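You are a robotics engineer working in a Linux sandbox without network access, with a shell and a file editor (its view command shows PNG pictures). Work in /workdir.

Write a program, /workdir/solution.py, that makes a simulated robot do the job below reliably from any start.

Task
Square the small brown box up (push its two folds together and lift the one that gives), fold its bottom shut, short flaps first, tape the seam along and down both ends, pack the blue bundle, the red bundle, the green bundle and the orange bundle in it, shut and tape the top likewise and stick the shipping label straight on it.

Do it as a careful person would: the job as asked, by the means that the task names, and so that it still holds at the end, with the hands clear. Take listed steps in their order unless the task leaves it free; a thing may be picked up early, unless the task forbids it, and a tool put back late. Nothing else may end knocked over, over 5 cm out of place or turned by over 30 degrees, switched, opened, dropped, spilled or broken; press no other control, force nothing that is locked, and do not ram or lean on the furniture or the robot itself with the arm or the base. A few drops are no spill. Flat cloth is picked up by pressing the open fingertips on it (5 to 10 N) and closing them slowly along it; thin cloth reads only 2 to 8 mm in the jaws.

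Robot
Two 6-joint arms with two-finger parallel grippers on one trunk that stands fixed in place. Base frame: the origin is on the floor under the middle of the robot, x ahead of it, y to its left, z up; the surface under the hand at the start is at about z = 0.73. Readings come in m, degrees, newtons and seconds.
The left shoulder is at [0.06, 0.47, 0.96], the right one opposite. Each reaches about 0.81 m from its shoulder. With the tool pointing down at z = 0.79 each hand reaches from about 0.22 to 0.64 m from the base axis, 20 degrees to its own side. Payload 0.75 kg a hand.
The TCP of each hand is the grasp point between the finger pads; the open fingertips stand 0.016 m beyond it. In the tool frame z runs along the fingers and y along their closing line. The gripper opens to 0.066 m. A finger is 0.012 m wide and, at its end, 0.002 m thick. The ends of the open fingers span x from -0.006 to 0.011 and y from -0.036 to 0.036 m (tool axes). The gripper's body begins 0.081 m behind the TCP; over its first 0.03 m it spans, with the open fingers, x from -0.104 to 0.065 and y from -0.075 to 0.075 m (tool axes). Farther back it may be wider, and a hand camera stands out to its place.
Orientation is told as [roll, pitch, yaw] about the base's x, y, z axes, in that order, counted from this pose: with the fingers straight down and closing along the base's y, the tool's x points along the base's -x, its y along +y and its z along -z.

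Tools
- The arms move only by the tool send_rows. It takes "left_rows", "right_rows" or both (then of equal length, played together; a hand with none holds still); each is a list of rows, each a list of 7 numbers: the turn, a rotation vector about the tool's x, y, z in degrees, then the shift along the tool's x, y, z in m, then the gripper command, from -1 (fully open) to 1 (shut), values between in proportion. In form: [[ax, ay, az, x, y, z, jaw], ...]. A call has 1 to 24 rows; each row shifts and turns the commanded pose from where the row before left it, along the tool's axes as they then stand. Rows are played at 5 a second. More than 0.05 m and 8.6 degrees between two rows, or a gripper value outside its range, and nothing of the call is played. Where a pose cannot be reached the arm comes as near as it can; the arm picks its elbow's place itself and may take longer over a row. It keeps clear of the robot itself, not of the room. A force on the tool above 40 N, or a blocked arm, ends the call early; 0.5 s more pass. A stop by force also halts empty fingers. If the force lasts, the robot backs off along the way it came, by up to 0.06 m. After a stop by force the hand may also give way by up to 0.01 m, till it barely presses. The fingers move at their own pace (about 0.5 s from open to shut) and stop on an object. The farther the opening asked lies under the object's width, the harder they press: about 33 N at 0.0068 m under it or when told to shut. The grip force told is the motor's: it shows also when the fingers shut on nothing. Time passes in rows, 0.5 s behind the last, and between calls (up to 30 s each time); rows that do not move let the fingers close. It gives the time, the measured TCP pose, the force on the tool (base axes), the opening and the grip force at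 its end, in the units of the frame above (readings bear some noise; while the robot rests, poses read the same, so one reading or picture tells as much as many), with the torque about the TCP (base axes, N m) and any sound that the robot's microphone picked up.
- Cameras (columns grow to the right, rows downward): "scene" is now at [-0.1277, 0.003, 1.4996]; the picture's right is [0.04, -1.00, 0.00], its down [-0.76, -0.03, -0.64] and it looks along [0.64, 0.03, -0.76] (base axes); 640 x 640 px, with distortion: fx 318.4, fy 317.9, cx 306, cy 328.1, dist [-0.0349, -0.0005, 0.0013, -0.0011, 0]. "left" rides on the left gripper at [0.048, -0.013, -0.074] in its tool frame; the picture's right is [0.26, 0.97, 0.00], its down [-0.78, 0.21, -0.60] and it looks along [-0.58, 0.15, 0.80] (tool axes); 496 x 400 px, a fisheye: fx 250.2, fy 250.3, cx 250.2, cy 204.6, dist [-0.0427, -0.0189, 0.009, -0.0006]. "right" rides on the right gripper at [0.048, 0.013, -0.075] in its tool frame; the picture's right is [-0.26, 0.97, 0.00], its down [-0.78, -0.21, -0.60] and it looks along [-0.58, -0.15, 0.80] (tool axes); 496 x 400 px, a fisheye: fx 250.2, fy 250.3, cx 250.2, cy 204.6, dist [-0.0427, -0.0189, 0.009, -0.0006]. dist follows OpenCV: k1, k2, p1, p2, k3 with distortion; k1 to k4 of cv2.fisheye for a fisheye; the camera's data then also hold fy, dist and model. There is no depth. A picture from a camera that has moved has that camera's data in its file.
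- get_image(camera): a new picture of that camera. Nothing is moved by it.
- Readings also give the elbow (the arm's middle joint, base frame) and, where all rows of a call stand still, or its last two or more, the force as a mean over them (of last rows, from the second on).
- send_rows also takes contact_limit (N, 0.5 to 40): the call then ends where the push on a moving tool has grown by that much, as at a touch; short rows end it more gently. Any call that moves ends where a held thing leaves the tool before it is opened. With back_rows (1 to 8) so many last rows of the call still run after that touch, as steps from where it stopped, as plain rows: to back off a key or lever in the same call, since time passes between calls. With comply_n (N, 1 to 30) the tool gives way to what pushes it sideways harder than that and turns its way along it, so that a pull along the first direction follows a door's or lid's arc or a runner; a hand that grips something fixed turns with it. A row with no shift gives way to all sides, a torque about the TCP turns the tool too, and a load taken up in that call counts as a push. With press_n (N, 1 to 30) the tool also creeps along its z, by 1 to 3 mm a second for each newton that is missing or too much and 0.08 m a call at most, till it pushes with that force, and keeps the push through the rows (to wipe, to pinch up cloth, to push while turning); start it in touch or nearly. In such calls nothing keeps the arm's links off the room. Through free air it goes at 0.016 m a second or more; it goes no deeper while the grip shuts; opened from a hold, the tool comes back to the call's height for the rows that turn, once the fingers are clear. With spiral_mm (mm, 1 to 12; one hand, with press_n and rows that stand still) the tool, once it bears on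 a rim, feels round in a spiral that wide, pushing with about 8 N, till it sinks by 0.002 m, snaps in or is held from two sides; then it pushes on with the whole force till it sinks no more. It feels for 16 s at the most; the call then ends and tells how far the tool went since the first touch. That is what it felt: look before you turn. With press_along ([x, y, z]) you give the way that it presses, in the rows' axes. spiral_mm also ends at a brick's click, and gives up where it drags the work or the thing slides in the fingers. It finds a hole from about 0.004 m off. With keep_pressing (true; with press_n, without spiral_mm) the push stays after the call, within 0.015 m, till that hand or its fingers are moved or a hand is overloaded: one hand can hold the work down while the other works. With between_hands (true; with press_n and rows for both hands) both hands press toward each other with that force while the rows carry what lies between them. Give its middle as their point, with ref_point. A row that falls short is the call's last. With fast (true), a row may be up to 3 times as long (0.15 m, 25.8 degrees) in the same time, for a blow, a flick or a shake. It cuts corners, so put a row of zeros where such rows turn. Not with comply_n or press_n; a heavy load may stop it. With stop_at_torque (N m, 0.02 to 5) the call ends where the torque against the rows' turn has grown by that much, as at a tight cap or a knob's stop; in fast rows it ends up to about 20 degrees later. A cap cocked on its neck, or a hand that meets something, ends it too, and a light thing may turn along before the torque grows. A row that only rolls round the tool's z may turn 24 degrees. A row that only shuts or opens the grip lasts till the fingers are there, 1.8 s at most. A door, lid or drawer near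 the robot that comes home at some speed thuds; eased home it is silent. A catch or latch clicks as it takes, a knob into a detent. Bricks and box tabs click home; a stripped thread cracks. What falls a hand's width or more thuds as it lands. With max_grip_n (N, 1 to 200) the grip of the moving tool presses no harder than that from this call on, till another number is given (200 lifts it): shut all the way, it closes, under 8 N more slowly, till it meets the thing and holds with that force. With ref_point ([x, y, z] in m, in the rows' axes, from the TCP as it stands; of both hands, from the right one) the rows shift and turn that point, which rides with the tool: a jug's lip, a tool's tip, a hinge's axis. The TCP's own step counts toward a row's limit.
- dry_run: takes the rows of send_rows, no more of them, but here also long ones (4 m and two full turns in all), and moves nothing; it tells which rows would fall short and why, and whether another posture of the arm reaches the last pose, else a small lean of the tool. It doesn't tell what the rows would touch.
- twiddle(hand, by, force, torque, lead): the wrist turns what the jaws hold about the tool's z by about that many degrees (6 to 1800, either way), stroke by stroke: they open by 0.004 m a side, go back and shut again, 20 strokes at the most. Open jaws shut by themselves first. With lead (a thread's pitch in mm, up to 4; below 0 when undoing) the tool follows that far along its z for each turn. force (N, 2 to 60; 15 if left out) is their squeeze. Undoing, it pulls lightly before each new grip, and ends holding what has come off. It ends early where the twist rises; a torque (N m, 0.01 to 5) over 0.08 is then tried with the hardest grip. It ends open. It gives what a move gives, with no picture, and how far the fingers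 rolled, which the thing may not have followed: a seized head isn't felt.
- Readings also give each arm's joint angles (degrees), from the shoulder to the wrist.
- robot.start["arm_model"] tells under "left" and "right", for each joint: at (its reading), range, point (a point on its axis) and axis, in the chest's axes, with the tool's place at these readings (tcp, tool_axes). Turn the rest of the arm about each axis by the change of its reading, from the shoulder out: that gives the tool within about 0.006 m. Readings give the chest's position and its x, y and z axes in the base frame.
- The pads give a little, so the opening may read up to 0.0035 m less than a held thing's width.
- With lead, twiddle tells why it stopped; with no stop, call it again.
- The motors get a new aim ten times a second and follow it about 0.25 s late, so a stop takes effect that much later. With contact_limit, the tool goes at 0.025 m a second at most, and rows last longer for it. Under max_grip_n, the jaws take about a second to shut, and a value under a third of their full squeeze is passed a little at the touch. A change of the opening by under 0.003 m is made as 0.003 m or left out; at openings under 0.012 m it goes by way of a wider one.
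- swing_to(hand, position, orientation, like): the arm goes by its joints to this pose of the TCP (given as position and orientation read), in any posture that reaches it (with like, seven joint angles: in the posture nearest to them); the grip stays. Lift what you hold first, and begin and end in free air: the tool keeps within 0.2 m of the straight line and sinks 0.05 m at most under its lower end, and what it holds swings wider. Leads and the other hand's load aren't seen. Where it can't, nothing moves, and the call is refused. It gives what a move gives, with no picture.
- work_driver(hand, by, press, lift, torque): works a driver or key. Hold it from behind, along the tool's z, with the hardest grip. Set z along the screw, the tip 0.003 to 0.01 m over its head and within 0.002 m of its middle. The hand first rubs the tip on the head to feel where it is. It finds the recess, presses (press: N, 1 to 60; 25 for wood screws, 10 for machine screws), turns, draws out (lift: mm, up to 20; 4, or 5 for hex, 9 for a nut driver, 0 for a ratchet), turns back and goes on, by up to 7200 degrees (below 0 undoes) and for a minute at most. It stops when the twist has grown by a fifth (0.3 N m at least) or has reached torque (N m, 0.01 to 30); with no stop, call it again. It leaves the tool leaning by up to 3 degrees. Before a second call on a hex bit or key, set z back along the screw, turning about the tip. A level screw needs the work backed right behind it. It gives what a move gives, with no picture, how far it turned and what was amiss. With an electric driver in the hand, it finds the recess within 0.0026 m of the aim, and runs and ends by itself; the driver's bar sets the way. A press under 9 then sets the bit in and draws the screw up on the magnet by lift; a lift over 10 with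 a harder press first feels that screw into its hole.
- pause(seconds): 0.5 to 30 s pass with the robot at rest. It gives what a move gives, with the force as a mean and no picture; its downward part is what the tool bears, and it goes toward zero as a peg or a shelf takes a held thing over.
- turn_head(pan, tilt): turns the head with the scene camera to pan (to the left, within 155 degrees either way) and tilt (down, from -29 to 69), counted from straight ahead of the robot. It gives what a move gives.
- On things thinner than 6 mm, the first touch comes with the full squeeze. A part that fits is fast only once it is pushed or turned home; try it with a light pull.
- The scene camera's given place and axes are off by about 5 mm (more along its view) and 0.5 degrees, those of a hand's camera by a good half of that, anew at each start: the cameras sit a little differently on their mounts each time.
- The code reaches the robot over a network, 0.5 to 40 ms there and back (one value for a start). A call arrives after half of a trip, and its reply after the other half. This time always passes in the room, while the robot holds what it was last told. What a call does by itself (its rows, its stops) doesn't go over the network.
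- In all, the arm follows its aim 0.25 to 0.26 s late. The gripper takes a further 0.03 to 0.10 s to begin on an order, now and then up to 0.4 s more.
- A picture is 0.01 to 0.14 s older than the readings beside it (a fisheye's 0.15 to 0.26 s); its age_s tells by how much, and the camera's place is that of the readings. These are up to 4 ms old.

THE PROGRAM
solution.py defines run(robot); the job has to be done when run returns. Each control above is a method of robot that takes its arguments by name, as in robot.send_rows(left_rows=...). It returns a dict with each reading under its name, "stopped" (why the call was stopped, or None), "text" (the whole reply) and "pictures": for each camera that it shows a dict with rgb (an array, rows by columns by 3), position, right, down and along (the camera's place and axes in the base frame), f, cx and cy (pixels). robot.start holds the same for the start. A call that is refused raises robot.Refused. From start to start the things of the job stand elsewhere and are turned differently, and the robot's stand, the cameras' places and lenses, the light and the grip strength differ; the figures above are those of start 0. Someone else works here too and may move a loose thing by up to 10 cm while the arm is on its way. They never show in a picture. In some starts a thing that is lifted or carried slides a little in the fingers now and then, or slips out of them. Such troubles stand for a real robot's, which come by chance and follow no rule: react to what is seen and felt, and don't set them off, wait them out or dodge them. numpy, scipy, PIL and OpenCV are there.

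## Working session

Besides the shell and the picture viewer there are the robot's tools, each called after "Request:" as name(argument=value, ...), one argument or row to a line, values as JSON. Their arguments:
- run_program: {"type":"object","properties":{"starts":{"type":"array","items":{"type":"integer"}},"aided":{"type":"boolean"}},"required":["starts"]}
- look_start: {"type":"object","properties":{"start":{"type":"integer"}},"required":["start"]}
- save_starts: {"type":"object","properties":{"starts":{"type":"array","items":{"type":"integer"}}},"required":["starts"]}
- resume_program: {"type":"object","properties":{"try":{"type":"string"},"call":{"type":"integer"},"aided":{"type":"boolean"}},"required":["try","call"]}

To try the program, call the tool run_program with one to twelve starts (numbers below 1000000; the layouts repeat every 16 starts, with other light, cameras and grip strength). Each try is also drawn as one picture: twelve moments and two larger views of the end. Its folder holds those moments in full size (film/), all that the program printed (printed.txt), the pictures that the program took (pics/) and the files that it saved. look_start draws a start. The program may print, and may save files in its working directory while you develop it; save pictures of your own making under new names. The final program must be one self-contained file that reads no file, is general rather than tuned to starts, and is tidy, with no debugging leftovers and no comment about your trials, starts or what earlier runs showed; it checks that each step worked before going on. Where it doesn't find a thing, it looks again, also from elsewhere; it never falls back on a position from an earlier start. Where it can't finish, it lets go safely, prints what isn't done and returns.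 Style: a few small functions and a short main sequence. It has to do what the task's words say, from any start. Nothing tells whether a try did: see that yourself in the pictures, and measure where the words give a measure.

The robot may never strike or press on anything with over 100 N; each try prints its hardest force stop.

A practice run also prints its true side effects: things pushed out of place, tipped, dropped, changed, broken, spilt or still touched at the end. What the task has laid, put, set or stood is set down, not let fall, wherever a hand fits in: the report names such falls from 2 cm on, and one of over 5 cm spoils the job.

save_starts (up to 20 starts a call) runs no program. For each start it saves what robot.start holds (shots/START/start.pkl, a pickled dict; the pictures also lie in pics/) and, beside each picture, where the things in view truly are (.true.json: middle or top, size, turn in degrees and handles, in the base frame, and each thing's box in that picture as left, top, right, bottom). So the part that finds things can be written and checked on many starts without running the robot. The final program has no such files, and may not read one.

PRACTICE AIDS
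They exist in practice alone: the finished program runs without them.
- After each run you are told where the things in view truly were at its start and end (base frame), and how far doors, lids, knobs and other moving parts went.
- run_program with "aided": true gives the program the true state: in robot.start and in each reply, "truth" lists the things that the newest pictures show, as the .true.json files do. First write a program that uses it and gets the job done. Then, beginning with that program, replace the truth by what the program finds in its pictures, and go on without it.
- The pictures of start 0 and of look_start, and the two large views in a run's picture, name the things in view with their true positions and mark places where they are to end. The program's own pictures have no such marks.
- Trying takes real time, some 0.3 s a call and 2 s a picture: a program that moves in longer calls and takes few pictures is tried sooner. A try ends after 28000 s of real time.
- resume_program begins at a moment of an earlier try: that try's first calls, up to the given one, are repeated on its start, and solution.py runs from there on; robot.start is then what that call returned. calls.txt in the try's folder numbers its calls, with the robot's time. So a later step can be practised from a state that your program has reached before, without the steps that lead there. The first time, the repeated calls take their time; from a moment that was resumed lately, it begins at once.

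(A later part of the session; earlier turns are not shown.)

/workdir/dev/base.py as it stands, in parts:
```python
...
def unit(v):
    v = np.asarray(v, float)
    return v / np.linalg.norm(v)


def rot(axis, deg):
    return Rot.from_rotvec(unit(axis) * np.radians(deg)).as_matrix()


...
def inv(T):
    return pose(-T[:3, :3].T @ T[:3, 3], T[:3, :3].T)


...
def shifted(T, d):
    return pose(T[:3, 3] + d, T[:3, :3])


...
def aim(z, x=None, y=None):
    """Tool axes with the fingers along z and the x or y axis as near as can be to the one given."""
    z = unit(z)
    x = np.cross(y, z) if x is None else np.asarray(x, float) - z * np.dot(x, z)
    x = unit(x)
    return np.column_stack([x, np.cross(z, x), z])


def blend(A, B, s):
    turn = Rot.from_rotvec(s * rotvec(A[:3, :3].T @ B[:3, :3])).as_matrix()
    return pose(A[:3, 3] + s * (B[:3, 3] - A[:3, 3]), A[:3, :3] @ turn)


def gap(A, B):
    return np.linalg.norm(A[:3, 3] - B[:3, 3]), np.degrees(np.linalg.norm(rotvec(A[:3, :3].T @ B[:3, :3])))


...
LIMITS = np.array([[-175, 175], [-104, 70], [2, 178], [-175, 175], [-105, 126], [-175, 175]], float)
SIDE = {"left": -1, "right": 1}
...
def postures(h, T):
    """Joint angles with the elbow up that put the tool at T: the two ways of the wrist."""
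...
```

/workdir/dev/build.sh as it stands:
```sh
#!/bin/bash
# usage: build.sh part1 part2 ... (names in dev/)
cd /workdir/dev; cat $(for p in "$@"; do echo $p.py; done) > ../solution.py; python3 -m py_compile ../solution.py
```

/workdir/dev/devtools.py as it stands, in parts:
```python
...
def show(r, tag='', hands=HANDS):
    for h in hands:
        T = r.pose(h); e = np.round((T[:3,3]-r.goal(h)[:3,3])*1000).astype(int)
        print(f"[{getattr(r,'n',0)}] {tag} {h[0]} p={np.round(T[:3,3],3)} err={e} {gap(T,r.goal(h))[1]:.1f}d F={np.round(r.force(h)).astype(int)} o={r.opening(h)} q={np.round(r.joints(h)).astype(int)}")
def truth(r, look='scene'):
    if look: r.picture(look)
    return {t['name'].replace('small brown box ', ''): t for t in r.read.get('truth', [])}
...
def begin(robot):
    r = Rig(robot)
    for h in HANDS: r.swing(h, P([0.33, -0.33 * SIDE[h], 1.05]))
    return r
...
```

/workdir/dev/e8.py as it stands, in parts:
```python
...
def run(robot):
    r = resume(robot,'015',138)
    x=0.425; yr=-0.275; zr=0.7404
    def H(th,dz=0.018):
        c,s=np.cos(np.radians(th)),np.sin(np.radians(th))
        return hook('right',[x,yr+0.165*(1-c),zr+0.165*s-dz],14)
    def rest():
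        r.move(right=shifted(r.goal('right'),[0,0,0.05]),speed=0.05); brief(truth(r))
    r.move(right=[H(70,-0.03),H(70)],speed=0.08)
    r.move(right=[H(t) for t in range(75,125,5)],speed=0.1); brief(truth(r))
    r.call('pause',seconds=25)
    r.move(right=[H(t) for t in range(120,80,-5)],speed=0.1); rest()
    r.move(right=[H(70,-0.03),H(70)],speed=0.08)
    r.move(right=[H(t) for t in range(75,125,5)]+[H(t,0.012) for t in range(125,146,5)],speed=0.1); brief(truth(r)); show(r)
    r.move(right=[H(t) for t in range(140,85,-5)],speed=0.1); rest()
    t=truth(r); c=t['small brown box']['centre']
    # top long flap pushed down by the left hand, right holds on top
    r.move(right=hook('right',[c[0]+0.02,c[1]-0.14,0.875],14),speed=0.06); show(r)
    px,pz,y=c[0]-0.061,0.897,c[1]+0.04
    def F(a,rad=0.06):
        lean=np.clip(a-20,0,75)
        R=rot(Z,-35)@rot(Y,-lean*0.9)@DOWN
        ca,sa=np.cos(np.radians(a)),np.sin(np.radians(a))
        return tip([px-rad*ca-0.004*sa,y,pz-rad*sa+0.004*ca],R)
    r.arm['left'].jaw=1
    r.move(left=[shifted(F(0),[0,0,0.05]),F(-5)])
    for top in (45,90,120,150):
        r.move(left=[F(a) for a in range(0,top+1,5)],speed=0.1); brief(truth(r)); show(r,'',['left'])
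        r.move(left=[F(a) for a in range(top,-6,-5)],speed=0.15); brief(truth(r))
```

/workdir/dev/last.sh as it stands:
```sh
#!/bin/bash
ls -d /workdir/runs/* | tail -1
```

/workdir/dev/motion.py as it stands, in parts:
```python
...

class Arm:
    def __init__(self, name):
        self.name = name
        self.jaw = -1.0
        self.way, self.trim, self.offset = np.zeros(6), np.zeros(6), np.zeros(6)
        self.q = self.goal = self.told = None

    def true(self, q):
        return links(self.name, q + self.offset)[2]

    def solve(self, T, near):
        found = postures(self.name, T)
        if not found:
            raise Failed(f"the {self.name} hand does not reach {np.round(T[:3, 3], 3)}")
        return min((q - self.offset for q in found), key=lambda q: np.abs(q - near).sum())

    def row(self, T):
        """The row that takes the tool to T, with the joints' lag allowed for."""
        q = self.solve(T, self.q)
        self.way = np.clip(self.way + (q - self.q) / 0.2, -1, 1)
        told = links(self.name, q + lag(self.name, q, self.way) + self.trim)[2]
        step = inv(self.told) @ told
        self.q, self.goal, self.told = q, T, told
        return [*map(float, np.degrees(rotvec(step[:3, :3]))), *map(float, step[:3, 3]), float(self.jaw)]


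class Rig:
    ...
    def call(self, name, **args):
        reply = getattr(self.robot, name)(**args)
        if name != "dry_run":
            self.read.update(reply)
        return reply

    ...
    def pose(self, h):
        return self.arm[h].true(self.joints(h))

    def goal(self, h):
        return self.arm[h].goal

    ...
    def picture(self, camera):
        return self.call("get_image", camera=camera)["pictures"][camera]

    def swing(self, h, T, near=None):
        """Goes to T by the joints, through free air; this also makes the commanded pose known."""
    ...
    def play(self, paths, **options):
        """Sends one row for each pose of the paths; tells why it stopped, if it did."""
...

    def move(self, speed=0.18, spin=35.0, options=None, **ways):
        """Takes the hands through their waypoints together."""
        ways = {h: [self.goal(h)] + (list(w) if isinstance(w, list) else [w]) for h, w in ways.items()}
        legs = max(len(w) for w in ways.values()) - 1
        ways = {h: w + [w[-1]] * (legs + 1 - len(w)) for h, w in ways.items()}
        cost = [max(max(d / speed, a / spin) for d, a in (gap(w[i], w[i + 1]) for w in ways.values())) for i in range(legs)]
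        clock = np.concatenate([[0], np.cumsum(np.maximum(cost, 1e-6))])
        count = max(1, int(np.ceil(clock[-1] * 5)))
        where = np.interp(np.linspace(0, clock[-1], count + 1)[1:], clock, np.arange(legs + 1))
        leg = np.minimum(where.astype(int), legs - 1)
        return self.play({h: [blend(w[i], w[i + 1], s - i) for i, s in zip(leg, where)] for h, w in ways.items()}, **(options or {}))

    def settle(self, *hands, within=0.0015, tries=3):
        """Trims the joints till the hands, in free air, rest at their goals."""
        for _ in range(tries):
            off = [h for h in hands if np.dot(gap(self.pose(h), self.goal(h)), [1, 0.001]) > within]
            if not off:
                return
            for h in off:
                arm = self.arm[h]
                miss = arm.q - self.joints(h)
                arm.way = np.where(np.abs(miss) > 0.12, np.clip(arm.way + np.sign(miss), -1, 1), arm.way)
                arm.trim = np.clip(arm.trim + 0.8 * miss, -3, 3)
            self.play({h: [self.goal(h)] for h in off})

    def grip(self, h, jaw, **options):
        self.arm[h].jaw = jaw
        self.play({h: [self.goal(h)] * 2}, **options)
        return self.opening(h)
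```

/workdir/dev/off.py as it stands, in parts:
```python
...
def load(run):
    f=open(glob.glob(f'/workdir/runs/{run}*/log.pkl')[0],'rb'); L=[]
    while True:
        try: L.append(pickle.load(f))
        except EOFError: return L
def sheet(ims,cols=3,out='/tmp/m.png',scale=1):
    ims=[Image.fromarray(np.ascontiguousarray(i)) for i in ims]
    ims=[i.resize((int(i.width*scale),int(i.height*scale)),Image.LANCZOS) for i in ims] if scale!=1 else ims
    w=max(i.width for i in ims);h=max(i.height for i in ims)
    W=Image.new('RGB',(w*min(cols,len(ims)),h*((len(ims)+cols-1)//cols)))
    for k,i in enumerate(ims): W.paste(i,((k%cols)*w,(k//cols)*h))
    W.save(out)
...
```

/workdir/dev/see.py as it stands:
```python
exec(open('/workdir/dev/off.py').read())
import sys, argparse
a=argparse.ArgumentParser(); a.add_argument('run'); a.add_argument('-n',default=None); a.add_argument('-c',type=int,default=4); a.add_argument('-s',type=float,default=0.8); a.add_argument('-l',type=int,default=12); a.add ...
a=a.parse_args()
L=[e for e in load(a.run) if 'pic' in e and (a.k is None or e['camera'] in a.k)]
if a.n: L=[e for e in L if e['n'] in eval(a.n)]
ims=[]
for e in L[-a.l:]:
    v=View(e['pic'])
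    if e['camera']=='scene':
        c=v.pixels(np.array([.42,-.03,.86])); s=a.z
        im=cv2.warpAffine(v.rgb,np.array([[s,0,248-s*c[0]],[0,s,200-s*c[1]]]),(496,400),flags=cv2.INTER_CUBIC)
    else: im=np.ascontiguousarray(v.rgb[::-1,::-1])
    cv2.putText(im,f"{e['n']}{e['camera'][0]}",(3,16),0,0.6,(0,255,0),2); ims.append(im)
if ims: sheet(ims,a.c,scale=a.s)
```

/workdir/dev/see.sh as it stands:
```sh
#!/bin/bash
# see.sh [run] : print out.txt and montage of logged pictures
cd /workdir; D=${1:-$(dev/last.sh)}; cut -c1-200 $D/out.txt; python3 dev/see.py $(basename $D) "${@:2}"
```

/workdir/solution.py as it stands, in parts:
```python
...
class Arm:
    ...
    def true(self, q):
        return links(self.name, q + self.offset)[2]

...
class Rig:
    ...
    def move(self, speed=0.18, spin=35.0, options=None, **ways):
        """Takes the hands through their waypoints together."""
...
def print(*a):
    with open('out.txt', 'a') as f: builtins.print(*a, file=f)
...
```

Request:
resume_program(
  try="015_start15",
  call=138,
  aided=true,
)

```text
start 15: the program crashed; ended at 142 s after 8 calls; force stops 0; side effects: ship back is still touched; picture: runs/016_start15/film.png
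truly, at the start (base frame, m): small brown box middle [0.446, 0.022, 0.732], turned -90.0 degrees; blue bundle middle [0.291, 0.351, 0.78], turned -101.0 degrees; small brown box inside top [0.391, 0.022, 0.816], turned -90.0 degrees; red bundle middle [0.411, 0.281, 0.78], turned -86.0 degrees; green bundle middle [0.484, 0.33, 0.78], turned -79.0 degrees; orange bundle middle [0.586, 0.354, 0.78], turned 112.0 degrees; shipping label middle [0.521, -0.34, 0.805], turned -90.0 degrees; small brown box left bottom flap middle [0.347, 0.05, 0.739], turned to 0.0 degrees (shut 90.0, open 0.0); small brown box front bottom flap middle [0.343, 0.022, 0.732], turned to 0.0 degrees (shut 90.0, open 0.0); small brown box left wall middle [0.446, 0.05, 0.739], turned to 2.0 degrees (shut 90.0, open 0.0); small brown box back bottom flap middle [0.343, -0.142, 0.741], turned to 0.0 degrees (shut 90.0, open 0.0); small brown box back wall middle [0.446, -0.142, 0.741], turned to 178.0 degrees (shut 90.0, open 0.0); small brown box left top flap middle [0.545, 0.05, 0.739], turned to 0.0 degrees (shut 90.0, open 0.0); small brown box front top flap middle [0.549, 0.022, 0.732], turned to 0.0 degrees (shut 90.0, open 0.0); small brown box back top flap middle [0.549, -0.142, 0.741], turned to 0.0 degrees (shut 90.0, open 0.0); leaflet middle [0.735, -0.06, 0.863], turned -90.0 degrees
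truly, at the end (base frame, m): small brown box middle [0.442, 0.006, 0.732], turned -90.0 degrees; blue bundle middle [0.291, 0.351, 0.78], turned -101.0 degrees; red bundle middle [0.401, 0.338, 0.78], turned -85.0 degrees; green bundle middle [0.484, 0.33, 0.78], turned -79.0 degrees; orange bundle middle [0.586, 0.354, 0.78], turned 112.0 degrees; shipping label middle [0.521, -0.34, 0.805], turned -90.0 degrees; small brown box right wall middle [0.441, -0.124, 0.814], turned to 77.6 degrees (shut 90.0, open 0.0); small brown box back wall middle [0.441, -0.029, 0.897], turned to 102.4 degrees (shut 90.0, open 0.0); small brown box right bottom flap middle [0.342, -0.123, 0.814], turned to -0.0 degrees (shut 90.0, open 0.0); small brown box back bottom flap middle [0.339, -0.029, 0.897], turned to 0.0 degrees (shut 90.0, open 0.0); small brown box right top flap middle [0.539, -0.124, 0.814], turned to -0.0 degrees (shut 90.0, open 0.0); small brown box back top flap middle [0.544, -0.03, 0.897], turned to 0.0 degrees (shut 90.0, open 0.0); small brown box front bottom flap middle [0.339, 0.007, 0.732], turned to 0.0 degrees (shut 90.0, open 0.0); small brown box left wall middle [0.442, 0.1, 0.815], turned to 77.6 degrees (shut 90.0, open 0.0); small brown box left bottom flap middle [0.344, 0.101, 0.815], turned to 0.0 degrees (shut 90.0, open 0.0); label feeder middle [0.547, -0.34, 0.767], turned -90.0 degrees
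truly, parts that move: small brown box left bottom flap turns from 90 (shut) to 0 (open) degrees: 0 at the start, 0 to 0 on the way, 0 at the end; small brown box front bottom flap turns from 90 (shut) to 0 (open) degrees: 0 at the start, 0 to 0 on the way, 0 at the end; small brown box left wall turns from 90 (shut) to 0 (open) degrees: 2 at the start, 2 to 135 on the way, 77.6 at the end; small brown box back bottom flap turns from 90 (shut) to 0 (open) degrees: 0 at the start, 0 to 0 on the way, 0 at the end; small brown box back wall turns from 90 (shut) to 0 (open) degrees: 178 at the start, 45 to 178 on the way, 102.4 at the end; small brown box left top flap turns from 90 (shut) to 0 (open) degrees: 0 at the start, 0 to 0 on the way, 0 at the end; small brown box front top flap turns from 90 (shut) to 0 (open) degrees: 0 at the start, 0 to 0 on the way, 0 at the end; small brown box back top flap turns from 90 (shut) to 0 (open) degrees: 0 at the start, 0 to 0 on the way, 0 at the end
Traceback (most recent call last):
  File "solution.py", line 327, in run
    r.move(right=[H(t) for t in range(75,125,5)]+[H(t,0.012) for t in range(125,146,5)],speed=0.1); brief(truth(r)); show(r)
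    ~~~~~~^^^^^^^^^^^^^^^^^^^^^^^^^^^^^^^^^^^^^^^^^^^^^^^^^^^^^^^^^^^^^^^^^^^^^^^^^^^^^^^^^^^^^^^^
  File "solution.py", line 237, in move
    return self.play({h: [blend(w[i], w[i + 1], s - i) for i, s in zip(leg, where)] for h, w in ways.items()}, **(options or {}))
           ~~~~~~~~~^^^^^^^^^^^^^^^^^^^^^^^^^^^^^^^^^^^^^^^^^^^^^^^^^^^^^^^^^^^^^^^^^^^^^^^^^^^^^^^^^^^^^^^^^^^^^^^^^^^^^^^^^^^^^
  File "solution.py", line 280, in _played
    out = _play(self, *a, **k); _dump(self); return out
  File "solution.py", line 211, in play
    args[h + "_rows"].append(arm.row(path[min(i, len(path) - 1)]))
                             ~~~~~~~^^^^^^^^^^^^^^^^^^^^^^^^^^^^^
  File "solution.py", line 148, in row
    q = self.solve(T, self.q)
  File "solution.py", line 143, in solve
    raise Failed(f"the {self.name} hand does not reach {np.round(T[:3, 3], 3)}")
<run_path>.Failed: the right hand does not reach [0.428 0.053 0.847]
```

```bash
cd /workdir && dev/see.sh "" -l 16 -s 0.7 -k scene
```

```text
   truth Bb0 Bt0 Bw60 fb0 lb0 lt0 lw120 rb0 rt0 rw120 [([0.444, 0.006, 0.732], -90.0, 0)]
   truth Bb0 Bt0 Bw103 fb0 lb0 lt0 lw77 rb0 rt0 rw77 [([0.442, 0.006, 0.732], -90.0, 0)]
```

View /tmp/m.png

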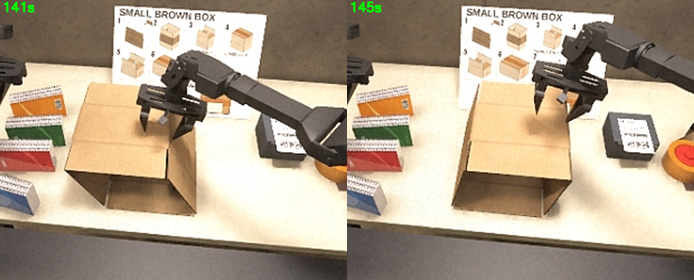

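```bash
cd /workdir && cat > dev/fake.py <<'EOF'
# kinematic dry run of solution.py: python3 dev/fake.py [run n | start]
import sys, os, pickle, glob, runpy, copy, numpy as np
os.makedirs('/tmp/fake',exist_ok=True); os.chdir('/tmp/fake')
for f in ('out.txt','log.pkl'):
    if os.path.exists(f): os.remove(f)
G=runpy.run_path('/workdir/solution.py')
class Fake:
    class Refused(Exception): pass
    def __init__(s):
        if len(sys.argv)>2:
            f=open(glob.glob(f'/workdir/runs/{sys.argv[1]}*/log.pkl')[0],'rb'); s.pics={}
            while True:
                e=pickle.load(f)
                if 'pic' in e: s.pics[e['camera']]=e['pic']
                if e['n']==int(sys.argv[2]): break
            s.start=dict(e['read']); s.T={h:e['arm'][h]['told'] for h in G['HANDS']}
            s.pics={**pickle.load(open('/workdir/shots/1/start.pkl','rb'))['pictures'],**s.pics}
        else:
            import json
            s.start=pickle.load(open(f'/workdir/shots/{sys.argv[1]}/start.pkl','rb')); s.pics=s.start['pictures']
            d=json.load(open(glob.glob(f'/workdir/shots/{sys.argv[1]}/pics/*scene.true.json')[0])); s.start['truth']=d if isinstance(d,list) else d['things']
            s.T={h:G['pose'](s.start[h+'_position'],G['rpy'](s.start[h+'_orientation'])) for h in G['HANDS']}
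        s.r=dict(s.start); s.t=0; s.calls=0
    def out(s):
        s.calls+=1
        for h,T in s.T.items():
            s.r[h+'_position']=T[:3,3].tolist(); s.r[h+'_orientation']=G['angles'](T[:3,:3]).tolist()
        return {**s.r,'stopped':None,'text':'','pictures':s.pics}
    def joints(s,h,near):
        P=G['postures'](h,s.T[h])
        if not P: print('UNREACHABLE',s.calls,h,s.T[h][:3,3]); return
        q=min(P,key=lambda q:np.abs(q-near).sum()); L=G['LIMITS']
        if (q<L[:,0]).any() or (q>L[:,1]).any(): print('LIMIT',s.calls,h,np.round(q))
        s.r[h+'_joint angles']=np.insert(q,2,0).tolist(); return q
    def send_rows(s,**a):
        for h in s.T:
            for row in a.get(h+'_rows',[]):
                if np.linalg.norm(row[:3])>8.6 and not (abs(row[0])+abs(row[1])<1e-6) or np.linalg.norm(row[3:6])>0.05: print('LONG ROW',s.calls,h,np.round(row,3))
                s.T[h]=s.T[h]@G['pose'](row[3:6],G['Rot'].from_rotvec(np.radians(row[:3])).as_matrix())
                q0=np.delete(s.r[h+'_joint angles'],2); q=s.joints(h,q0)
                if q is not None and np.abs(q-q0).max()>25: print('JUMP',s.calls,h,np.round(q0),np.round(q))
                s.r[h+'_opening']=0.033*(1-row[6])
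        s.t+=0.5+0.2*max(len(a.get(h+'_rows',[])) for h in s.T)
        return s.out()
    def swing_to(s,hand,position,orientation,like):
        s.T[hand]=G['pose'](position,G['rpy'](orientation)); s.joints(hand,np.delete(like,2)); s.t+=2; return s.out()
    def get_image(s,camera): return s.out()
    def pause(s,seconds): s.t+=seconds; return s.out()
    def turn_head(s,pan,tilt): return s.out()
f=Fake(); G['run'](f); print('dry ok: calls',f.calls,'time',round(f.t))
EOF
python3 - <<'EOF'
s=open('dev/e8.py').read()
s=s.replace("'015',138","'016',145").replace("yr=-0.275","yr=-0.266")
s=s.replace("zr+0.165*s-dz],14)","zr+0.165*s-dz-0.001*max(0,th-120)],14+0.9*max(0,th-120))")
a=s.index("    r.move(right=[H(70,-0.03)"); b=s.index("rest()\n",a)+7
s=s[:a]+s[b:]
s=s.replace("range(125,146,5)","range(125,151,5)")
open('dev/e8.py','w').write(s)
EOF
dev/build.sh base motion devtools e8; python3 dev/fake.py 016 145 2>&1 | tail
```

```text
JUMP 15 left [ 63.  21. 112. -71.  19.  91.] [ 62.  20. 107. -42.  23.  62.]
JUMP 17 left [ 63.  20. 109. -49.  21.  69.] [ 64.  22. 113. -79.  19.  99.]
JUMP 17 left [ 64.  22. 113. -79.  19.  99.] [  64.   24.  116. -108.   22.  128.]
JUMP 19 left [ 63.  22. 114. -95.  20. 115.] [ 63.  21. 110. -62.  19.  83.]
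JUMP 19 left [ 63.  21. 110. -62.  19.  83.] [ 62.  20. 106. -37.  25.  57.]
JUMP 21 left [ 63.  21. 111. -58.  20.  78.] [ 64.  23. 115. -91.  19. 111.]
JUMP 21 left [ 64.  23. 115. -91.  19. 111.] [  64.   25.  118. -118.   25.  138.]
JUMP 23 left [ 63.  22. 114. -97.  20. 117.] [ 63.  21. 111. -64.  19.  84.]
JUMP 23 left [ 63.  21. 111. -64.  19.  84.] [ 62.  20. 106. -38.  24.  58.]
dry ok: calls 25 time 34
```

```bash
cd /workdir && python3 - <<'EOF'
s=open('dev/motion.py').read()
a=s.index("    def move("); b=s.index("    def settle(")
s=s[:a]+'''    def move(self, speed=0.18, spin=35.0, options=None, **ways):
        """Takes the hands through their waypoints together."""
        ways = {h: [self.goal(h)] + (list(w) if isinstance(w, list) else [w]) for h, w in ways.items()}
        legs = max(len(w) for w in ways.values()) - 1
        ways = {h: w + [w[-1]] * (legs + 1 - len(w)) for h, w in ways.items()}
        marks = np.linspace(0, legs, legs * max(1, 24 // legs) + 1)
        cost = np.full(len(marks) - 1, 1e-6)
        for h, w in ways.items():
            path = [along(w, s) for s in marks]
            turns = np.abs(np.diff(self.arm[h].follow(path), axis=0)).max(axis=1)
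            cost = np.max([cost, turns / 60, *(np.array([gap(A, B) for A, B in zip(path, path[1:])]) / [speed, spin]).T], axis=0)
        clock = np.concatenate([[0], np.cumsum(cost)])
        where = np.interp(np.linspace(0, clock[-1], int(np.ceil(clock[-1] * 5)) + 1)[1:], clock, marks)
        return self.play({h: [along(w, s) for s in where] for h, w in ways.items()}, **(options or {}))

'''+s[b:]
s=s.replace('''    def row(self, T):''','''    def follow(self, path):
        qs = [self.q]
        for T in path:
            qs.append(self.solve(T, qs[-1]))
        return np.array(qs[1:])

    def row(self, T):''')
s=s.replace('''class Arm:''','''def along(way, s):
    i = min(int(s), len(way) - 2)
    return blend(way[i], way[i + 1], s - i)


class Arm:''')
open('dev/motion.py','w').write(s)
EOF
sed -i 's/rot(Z,-35)/rot(Z,-20)/' dev/e8.py; dev/build.sh base motion devtools e8; python3 dev/fake.py 016 145 2>&1 | tail
```

```text
dry ok: calls 25 time 35
```

Request:
resume_program(
  try="016_start15",
  call=145,
  aided=true,
)

```text
start 15: the program ran to its end; ended at 177 s after 25 calls; force stops 0; side effects: ship back is still touched; picture: runs/017_start15/film.png
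truly, at the start (base frame, m): small brown box middle [0.446, 0.022, 0.732], turned -90.0 degrees; blue bundle middle [0.291, 0.351, 0.78], turned -101.0 degrees; small brown box inside top [0.391, 0.022, 0.816], turned -90.0 degrees; red bundle middle [0.411, 0.281, 0.78], turned -86.0 degrees; green bundle middle [0.484, 0.33, 0.78], turned -79.0 degrees; orange bundle middle [0.586, 0.354, 0.78], turned 112.0 degrees; shipping label middle [0.521, -0.34, 0.805], turned -90.0 degrees; small brown box left bottom flap middle [0.347, 0.05, 0.739], turned to 0.0 degrees (shut 90.0, open 0.0); small brown box front bottom flap middle [0.343, 0.022, 0.732], turned to 0.0 degrees (shut 90.0, open 0.0); small brown box left wall middle [0.446, 0.05, 0.739], turned to 2.0 degrees (shut 90.0, open 0.0); small brown box back bottom flap middle [0.343, -0.142, 0.741], turned to 0.0 degrees (shut 90.0, open 0.0); small brown box back wall middle [0.446, -0.142, 0.741], turned to 178.0 degrees (shut 90.0, open 0.0); small brown box left top flap middle [0.545, 0.05, 0.739], turned to 0.0 degrees (shut 90.0, open 0.0); small brown box front top flap middle [0.549, 0.022, 0.732], turned to 0.0 degrees (shut 90.0, open 0.0); small brown box back top flap middle [0.549, -0.142, 0.741], turned to 0.0 degrees (shut 90.0, open 0.0); leaflet middle [0.735, -0.06, 0.863], turned -90.0 degrees
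truly, at the end (base frame, m): small brown box middle [0.502, 0.066, 0.732], turned -98.0 degrees; blue bundle middle [0.291, 0.351, 0.78], turned -101.0 degrees; small brown box inside top [0.448, 0.074, 0.816], turned -98.0 degrees; red bundle middle [0.403, 0.349, 0.78], turned -85.0 degrees; green bundle middle [0.486, 0.353, 0.78], turned -79.0 degrees; orange bundle middle [0.586, 0.354, 0.78], turned 112.0 degrees; shipping label middle [0.521, -0.34, 0.805], turned -90.0 degrees; small brown box back wall middle [0.497, 0.032, 0.897], turned to 102.0 degrees (shut 90.0, open 0.0); small brown box right wall middle [0.484, -0.062, 0.814], turned to 78.0 degrees (shut 90.0, open 0.0); small brown box back bottom flap middle [0.4, 0.046, 0.878], turned to 26.7 degrees (shut 90.0, open 0.0); small brown box right bottom flap middle [0.386, -0.05, 0.813], turned to -3.5 degrees (shut 90.0, open 0.0); small brown box back top flap middle [0.599, 0.017, 0.897], turned to 0.0 degrees (shut 90.0, open 0.0); small brown box right top flap middle [0.581, -0.076, 0.814], turned to 0.4 degrees (shut 90.0, open 0.0); small brown box left bottom flap middle [0.418, 0.173, 0.815], turned to 0.6 degrees (shut 90.0, open 0.0); small brown box front bottom flap middle [0.401, 0.08, 0.732], turned to 0.0 degrees (shut 90.0, open 0.0); small brown box left wall middle [0.516, 0.159, 0.815], turned to 78.0 degrees (shut 90.0, open 0.0)
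truly, parts that move: small brown box left bottom flap turns from 90 (shut) to 0 (open) degrees: 0 at the start, 0 to 0.6 on the way, 0.6 at the end; small brown box front bottom flap turns from 90 (shut) to 0 (open) degrees: 0 at the start, 0 to 0 on the way, 0 at the end; small brown box left wall turns from 90 (shut) to 0 (open) degrees: 2 at the start, 2 to 135 on the way, 78 at the end; small brown box back bottom flap turns from 90 (shut) to 0 (open) degrees: 0 at the start, 0 to 55.7 on the way, 26.7 at the end; small brown box back wall turns from 90 (shut) to 0 (open) degrees: 178 at the start, 45 to 178 on the way, 102 at the end; small brown box left top flap turns from 90 (shut) to 0 (open) degrees: 0 at the start, 0 to 0 on the way, 0 at the end; small brown box front top flap turns from 90 (shut) to 0 (open) degrees: 0 at the start, 0 to 0 on the way, 0 at the end; small brown box back top flap turns from 90 (shut) to 0 (open) degrees: 0 at the start, 0 to 0 on the way, 0 at the end
```

```bash
cd /workdir && dev/see.sh "" -l 12 -s 0.7 -k scene
```

```text
   truth Bb0 Bt0 Bw45 fb0 lb0 lw135 rb0 rt0 rw135 [([0.464, 0.065, 0.732], -88.0, 0)]
[148]  l p=[0.355 0.329 1.006] err=[ 5 -1  6] 1.0d F=[ 0 -2 -1] o=0.0 q=[ 26  -6 107   0  78  26]
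[148]  r p=[0.447 0.064 0.873] err=[19  7 58] 5.8d F=[-1 -7 28] o=0.0643 q=[46 47 63 45 40 18]
   truth Bb0 Bt0 Bw97 fb0 lb1 lw83 rb0 rt0 rw83 [([0.453, 0.063, 0.732], -92.0, 0)]
[153]  l p=[0.355 0.328 1.006] err=[ 5 -2  6] 1.0d F=[1 0 0] o=0.0 q=[ 26  -6 107   0  78  26]
[153]  r p=[ 0.47  -0.041  0.912] err=[-6  8 14] 1.8d F=[-11  -8   6] o=0.066 q=[43 45 49 11 75 40]
   truth Bb37 Bt0 Bw96 fb0 lb1 lw84 rb-2 rt0 rw84 [([0.461, 0.067, 0.732], -90.0, 0)]
[156]  l p=[0.337 0.099 0.878] err=[-4 -7  6] 1.4d F=[ 0 -5  5] o=0.0 q=[ 59  18 106 -21  39  53]
   truth Bb15 Bt0 Bw96 fb0 lb1 lw84 rb-2 rt0 rw84 [([0.461, 0.067, 0.732], -90.0, 0)]
   truth Bb56 Bt0 Bw102 fb0 lb1 lw78 rb-12 rt0 rw78 [([0.49, 0.066, 0.732], -96.0, 0)]
[160]  l p=[0.367 0.104 0.844] err=[-7 -4  0] 1.2d F=[-2  0  6] o=0.0 q=[  65   27  124 -119   45  152]
   truth Bb27 Bt0 Bw102 fb0 lb1 lw78 rb-3 rt0 rw78 [([0.489, 0.066, 0.732], -96.0, 0)]
   truth Bb50 Bt0 Bw107 fb0 lb1 lw73 rb-15 rt0 rw73 [([0.502, 0.067, 0.739], -99.0, 5)]
[164]  l p=[0.379 0.099 0.837] err=[-26  -9 -12] 4.0d F=[-20  11  -1] o=0.0 q=[  63   30  123 -126   46  156]
   truth Bb27 Bt0 Bw103 fb0 lb1 lw77 rb-4 rt0 rw77 [([0.502, 0.066, 0.732], -98.0, 0)]
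   truth Bb53 Bt0 Bw107 fb0 lb1 lw73 rb-16 rt0 rw73 [([0.503, 0.066, 0.747], -98.0, 8)]
[168]  l p=[0.393 0.094 0.845] err=[-35 -14 -25] 6.1d F=[-19   4 -12] o=0.0 q=[  61   29  121 -126   42  152]
   truth Bb27 Bt0 Bw102 fb0 lb1 lw78 rb-4 rt0 rw78 [([0.502, 0.066, 0.732], -98.0, 0)]
```

View /tmp/m.png

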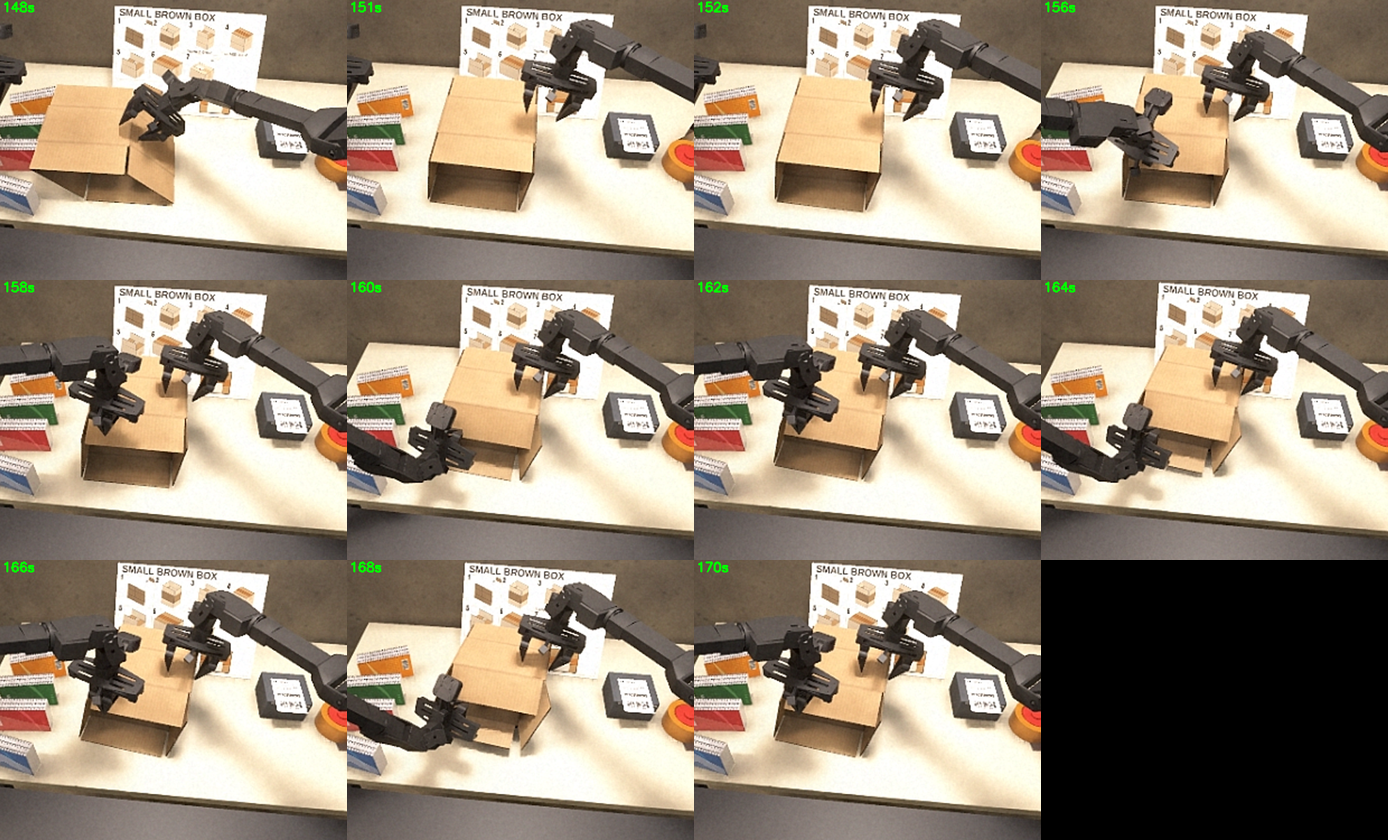

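```bash
cd /workdir
python3 - <<'EOF'
exec(open('/workdir/dev/off.py').read())
seen=set()
for run in ['002','003_start2','003_start15','004']:
    try: L=load(run)
    except Exception as e: print(run,e); continue
    for e in L:
        for t in e['read'].get('truth',[]):
            if ('gun' in t['name'] or 'tape' in t['name']) and (run,t['name']) not in seen:
                seen.add((run,t['name'])); print(run,e['n'],e.get('camera'),t)
EOF
ls runs/002_start1 runs/002_start1/pics pics | head -70
```

```text
002 list index out of range
004 1 None {'name': 'red tape gun', 'centre': [0.45, -0.493, 0.759], 'size': [0.307, 0.125, 0.058], 'yaw': 5.0, 'tilt': 0, 'foot_top_z': [0.73, 0.788], 'handles': [[0.358, -0.518, 0.759]]}
pics:

runs/002_start1:
calls.txt
film
film.png
pics
printed.txt
solution.py

runs/002_start1/pics:
000_left.json
000_left.png
000_right.json
000_right.png
000_scene.json
000_scene.png
005_right.json
005_right.png
009_right.json
009_right.png
011_right.json
011_right.png
013_right.json
013_right.png
016_right.json
016_right.png
018_right.json
018_right.png
022_right.json
022_right.png
025_scene.json
025_scene.png
```

```bash
cd /workdir && cat dev/e5.py | head -20; python3 - <<'EOF'
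exec(open('/workdir/dev/off.py').read())
ims=[np.array(Image.open(f).convert('RGB'))[::-1,::-1] for f in sorted(glob.glob('runs/002_start1/pics/0[012]*_right.png'))[1:]]
sheet(ims,4,scale=0.8)
EOF
```

```text
def camera_at(h, c, target, up):
    """tool pose that puts the camera at c looking at target"""
    s=SIDE[h]
    C=pose([0.048,0.013*s,-0.0745], Rot.from_matrix(np.array([[-0.26*s,0.97,0],[-0.78,-0.21*s,-0.6],[-0.58,-0.15*s,0.8]]).T).as_matrix())
    a=unit(np.array(target)-c); W=aim(a,y=up)
    return pose(c,W)@inv(C)
def run(robot):
    r = begin(robot)
    G=np.array([0.36,-0.08,1.0])
    r.move(left=camera_at('left',G+[0,0.21,0.02],G+[0,0,0.04],Z)); r.settle('left')
    for yaw in [0,90,180]:
        r.move(right=[P(G,[0,0,max(0,yaw-45)]),P(G,[0,0,yaw])]); r.settle('right')
        for jaw in [-1,1]:
            r.grip('right',jaw); r.call('pause',seconds=0.5); r.picture('left'); show(r)
            if yaw==0: r.picture('right')
```

View /tmp/m.png

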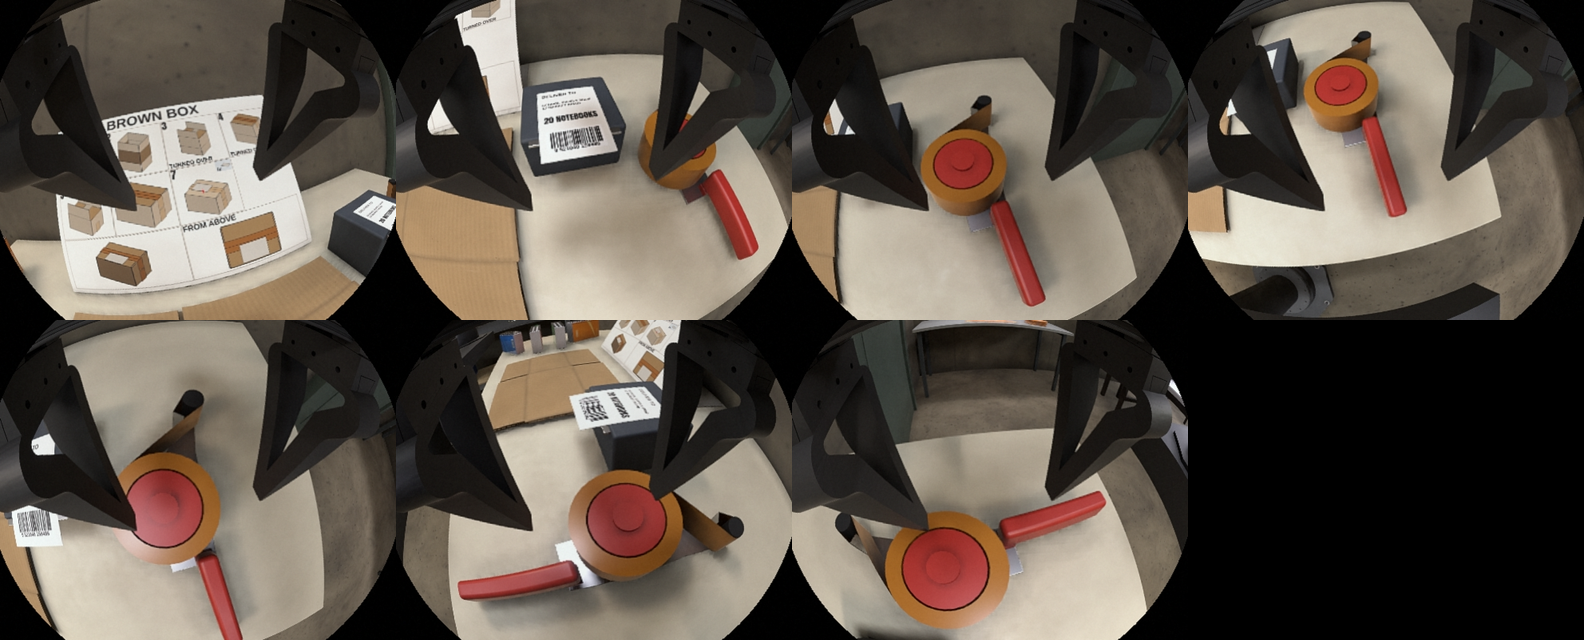

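```bash
cd /workdir && cat >> dev/devtools.py <<'EOF'
def camera_at(h, c, target, up=Z):
    s=SIDE[h]
    C=pose([0.048,0.013*s,-0.0745], Rot.from_matrix(np.array([[-0.26*s,0.97,0],[-0.78,-0.21*s,-0.6],[-0.58,-0.15*s,0.8]]).T).as_matrix())
    a=unit(np.array(target)-c); W=aim(a,y=up)
    return pose(c,W)@inv(C)
EOF
cat > dev/e9.py <<'EOF'
def run(robot):
    r = begin(robot)
    hp=np.array([0.358,-0.518,0.759])
    r.move(right=P([0.42,-0.50,0.95])); r.settle('right'); t=truth(r,'right'); print(t.get('red tape gun'))
    r.move(right=P([0.52,-0.50,0.86])); r.settle('right'); r.picture('right')
    r.move(right=P(hp+[0.02,0.002,0.08],[0,0,5])); r.settle('right'); r.picture('right')
    r.move(right=P(hp+[0.02,0.002,-0.004],[0,0,5]),speed=0.06); r.settle('right'); r.picture('right'); show(r)
    r.grip('right',1); r.picture('right'); show(r)
    r.move(right=shifted(r.goal('right'),[0,0,0.2]),speed=0.1);  t=truth(r,'right'); print(t.get('red tape gun')); show(r)
    G=np.array([0.33,-0.25,1.0])
    r.move(right=P(G,[0,0,80])); r.settle('right'); t=truth(r); print(t.get('red tape gun')); show(r)
    N=G+rot(Z,75)@[0.225,0.03,0]
    for d,u in [([0,0.15,0.05],Z),([0,0.05,0.13],X),([-0.11,0.08,0.05],Z),([0.09,0.10,0.05],Z)]:
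        r.move(left=camera_at('left',N+1.25*np.array(d),N,u)); r.settle('left'); r.call('pause',seconds=0.5); t=truth(r,'left'); print(t.get('red tape gun'))
EOF
dev/build.sh base motion devtools e9; python3 dev/fake.py 2 2>&1 | tail
```

```text
    ~~~~~~^^^^^^^^^^^^^^^^^^^^^^^^^^^^^^^^^^^^^^^^^^^^^^^
  File "/workdir/solution.py", line 247, in move
    turns = np.abs(np.diff(self.arm[h].follow(path), axis=0)).max(axis=1)
                           ~~~~~~~~~~~~~~~~~~^^^^^^
  File "/workdir/solution.py", line 154, in follow
    qs.append(self.solve(T, qs[-1]))
              ~~~~~~~~~~^^^^^^^^^^^
  File "/workdir/solution.py", line 148, in solve
    raise Failed(f"the {self.name} hand does not reach {np.round(T[:3, 3], 3)}")
<run_path>.Failed: the left hand does not reach [0.356 0.027 1.065]
```

```bash
cd /workdir && cat >> dev/devtools.py <<'EOF'
def best_camera(r,h,c,target):
    a=unit(np.array(target)-c); u0=unit(np.cross(a,[0.3,0.2,0.9])); best=None
    for k in range(0,360,10):
        T=camera_at(h,np.array(c),target,rot(a,k)@u0)
        for q in postures(h,T):
            m=np.minimum(q-LIMITS[:,0],LIMITS[:,1]-q).min()
            cost=np.abs(q-r.joints(h)).sum()+(1000 if m<8 else 0)
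            if best is None or cost<best[0]: best=(cost,T,q)
    return best
def peek(r,h,c,target):
    b=best_camera(r,h,c,target)
    if b is None or b[0]>1000: print('no view',c); return {}
    try: r.swing(h,b[1],b[2])
    except r.robot.Refused as e: print('refused',str(e)[:100]); return {}
    r.settle(h); r.call('pause',seconds=0.5); return truth(r,h)
EOF
python3 - <<'EOF'
s=open('dev/e9.py').read()
a=s.index("    G=np.array")
s=s[:a]+'''    G=np.array([0.33,-0.18,1.0])
    r.move(right=P(G,[0,0,80])); r.settle('right'); t=truth(r); print(t.get('red tape gun')); show(r)
    N=G+rot(Z,75)@[0.215,0.03,0]
    for d in [[0,0.17,0.05],[0,0.09,0.14],[-0.12,0.12,0.05],[0.10,0.13,0.05]]:
        t=peek(r,'left',N+np.array(d),N); print(t.get('red tape gun'))
'''
open('dev/e9.py','w').write(s)
EOF
dev/build.sh base motion devtools e9; python3 dev/fake.py 2 2>&1 | tail -4; grep -E 'no view' /tmp/fake/out.txt
```

```text
dry ok: calls 53 time 44
```

Request:
run_program(
  starts=[2],
  aided=true,
)

```text
start 2: the program ran to its end; ended at 39 s after 42 calls; force stops 0; side effects: ship gun is still touched; picture: runs/018_start2/film.png
truly, at the start (base frame, m): small brown box middle [0.446, 0.022, 0.732], turned -90.0 degrees; blue bundle middle [0.331, 0.26, 0.78], turned -88.0 degrees; small brown box inside top [0.391, 0.022, 0.816], turned -90.0 degrees; red bundle middle [0.433, 0.305, 0.78], turned 116.0 degrees; green bundle middle [0.531, 0.269, 0.78], turned -101.0 degrees; orange bundle middle [0.657, 0.312, 0.78], turned -161.0 degrees; shipping label middle [0.521, -0.34, 0.805], turned -90.0 degrees; small brown box back bottom flap middle [0.343, -0.142, 0.741], turned to 0.0 degrees (shut 90.0, open 0.0); small brown box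 back wall middle [0.446, -0.142, 0.741], turned to 178.0 degrees (shut 90.0, open 0.0); small brown box front bottom flap middle [0.343, 0.022, 0.732], turned to 0.0 degrees (shut 90.0, open 0.0); small brown box left bottom flap middle [0.347, 0.05, 0.739], turned to 0.0 degrees (shut 90.0, open 0.0); small brown box left wall middle [0.446, 0.05, 0.739], turned to 2.0 degrees (shut 90.0, open 0.0); small brown box back top flap middle [0.549, -0.142, 0.741], turned to 0.0 degrees (shut 90.0, open 0.0); small brown box front top flap middle [0.549, 0.022, 0.732], turned to 0.0 degrees (shut 90.0, open 0.0); small brown box left top flap middle [0.545, 0.05, 0.739], turned to 0.0 degrees (shut 90.0, open 0.0); label feeder middle [0.547, -0.34, 0.767], turned -90.0 degrees
truly, at the end (base frame, m): small brown box middle [0.446, 0.022, 0.732], turned -90.0 degrees; blue bundle middle [0.331, 0.26, 0.78], turned -88.0 degrees; small brown box inside top [0.391, 0.022, 0.816], turned -90.0 degrees; red bundle middle [0.433, 0.305, 0.78], turned 116.0 degrees; green bundle middle [0.531, 0.269, 0.78], turned -101.0 degrees; orange bundle middle [0.657, 0.312, 0.78], turned -161.0 degrees; shipping label middle [0.521, -0.34, 0.805], turned -90.0 degrees; red tape gun middle [0.325, -0.145, 0.926], turned 75.0 degrees; small brown box back bottom flap middle [0.343, -0.142, 0.741], turned to 0.0 degrees (shut 90.0, open 0.0); small brown box back wall middle [0.446, -0.142, 0.741], turned to 178.0 degrees (shut 90.0, open 0.0); small brown box left wall middle [0.446, 0.05, 0.739], turned to 2.0 degrees (shut 90.0, open 0.0); small brown box left bottom flap middle [0.347, 0.05, 0.739], turned to 0.0 degrees (shut 90.0, open 0.0); small brown box front bottom flap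 middle [0.343, 0.022, 0.732], turned to 0.0 degrees (shut 90.0, open 0.0); small brown box left top flap middle [0.545, 0.05, 0.739], turned to 0.0 degrees (shut 90.0, open 0.0); small brown box front top flap middle [0.549, 0.022, 0.732], turned to 0.0 degrees (shut 90.0, open 0.0); small brown box back top flap middle [0.549, -0.142, 0.741], turned to 0.0 degrees (shut 90.0, open 0.0)
truly, parts that move: small brown box back bottom flap turns from 90 (shut) to 0 (open) degrees: 0 at the start, 0 to 0 on the way, 0 at the end; small brown box back wall turns from 90 (shut) to 0 (open) degrees: 178 at the start, 178 to 178 on the way, 178 at the end; small brown box front bottom flap turns from 90 (shut) to 0 (open) degrees: 0 at the start, 0 to 0 on the way, 0 at the end; small brown box left bottom flap turns from 90 (shut) to 0 (open) degrees: 0 at the start, 0 to 0 on the way, 0 at the end; small brown box left wall turns from 90 (shut) to 0 (open) degrees: 2 at the start, 2 to 2 on the way, 2 at the end; small brown box back top flap turns from 90 (shut) to 0 (open) degrees: 0 at the start, 0 to 0 on the way, 0 at the end; small brown box front top flap turns from 90 (shut) to 0 (open) degrees: 0 at the start, 0 to 0 on the way, 0 at the end; small brown box left top flap turns from 90 (shut) to 0 (open) degrees: 0 at the start, 0 to 0 on the way, 0 at the end
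```

```bash
cd /workdir && dev/see.sh "" -l 12 -s 0.9 | grep -v ' l p='
```

```text
{'name': 'red tape gun', 'centre': [0.45, -0.493, 0.759], 'size': [0.307, 0.125, 0.058], 'yaw': 5.0, 'tilt': 0, 'foot_top_z': [0.73, 0.788], 'handles': [[0.358, -0.518, 0.759]]}
[18]  r p=[ 0.382 -0.516  0.758] err=[4 0 3] 0.5d F=[ 1  0 -4] o=0.066 q=[ -8  22 127   0  31 -13]
[20]  r p=[ 0.383 -0.516  0.758] err=[5 0 3] 0.6d F=[1 0 1] o=0.0217 q=[ -8  22 127   0  31 -14]
{'name': 'red tape gun', 'centre': [0.414, -0.5, 0.881], 'size': [0.307, 0.125, 0.058], 'yaw': -1.0, 'tilt': 64, 'foot_top_z': [0.729, 1.034], 'handles': [[0.374, -0.517, 0.966]]}
[22]  r p=[ 0.376 -0.516  0.954] err=[-2  0 -2] 0.8d F=[ 1  0 -8] o=0.0217 q=[ -8  -3 115   0  69 -13]
{'name': 'red tape gun', 'centre': [0.327, -0.144, 0.926], 'size': [0.307, 0.125, 0.058], 'yaw': 75.0, 'tilt': 64, 'foot_top_z': [0.774, 1.078], 'handles': [[0.333, -0.187, 1.01]]}
[27]  r p=[ 0.331 -0.182  0.998] err=[ 1 -2 -2] 0.7d F=[ 6  7 -4] o=0.0217 q=[ 47   8  92   0  81 -33]
{'name': 'red tape gun', 'centre': [0.326, -0.145, 0.926], 'size': [0.307, 0.125, 0.058], 'yaw': 75.0, 'tilt': 65, 'foot_top_z': [0.774, 1.078], 'handles': [[0.332, -0.187, 1.01]]}
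{'name': 'red tape gun', 'centre': [0.325, -0.145, 0.926], 'size': [0.307, 0.125, 0.058], 'yaw': 75.0, 'tilt': 65, 'foot_top_z': [0.774, 1.078], 'handles': [[0.332, -0.188, 1.011]]}
{'name': 'red tape gun', 'centre': [0.325, -0.145, 0.926], 'size': [0.307, 0.125, 0.058], 'yaw': 75.0, 'tilt': 65, 'foot_top_z': [0.774, 1.078], 'handles': [[0.331, -0.188, 1.011]]}
{'name': 'red tape gun', 'centre': [0.325, -0.145, 0.926], 'size': [0.307, 0.125, 0.058], 'yaw': 75.0, 'tilt': 65, 'foot_top_z': [0.774, 1.078], 'handles': [[0.331, -0.188, 1.011]]}
```

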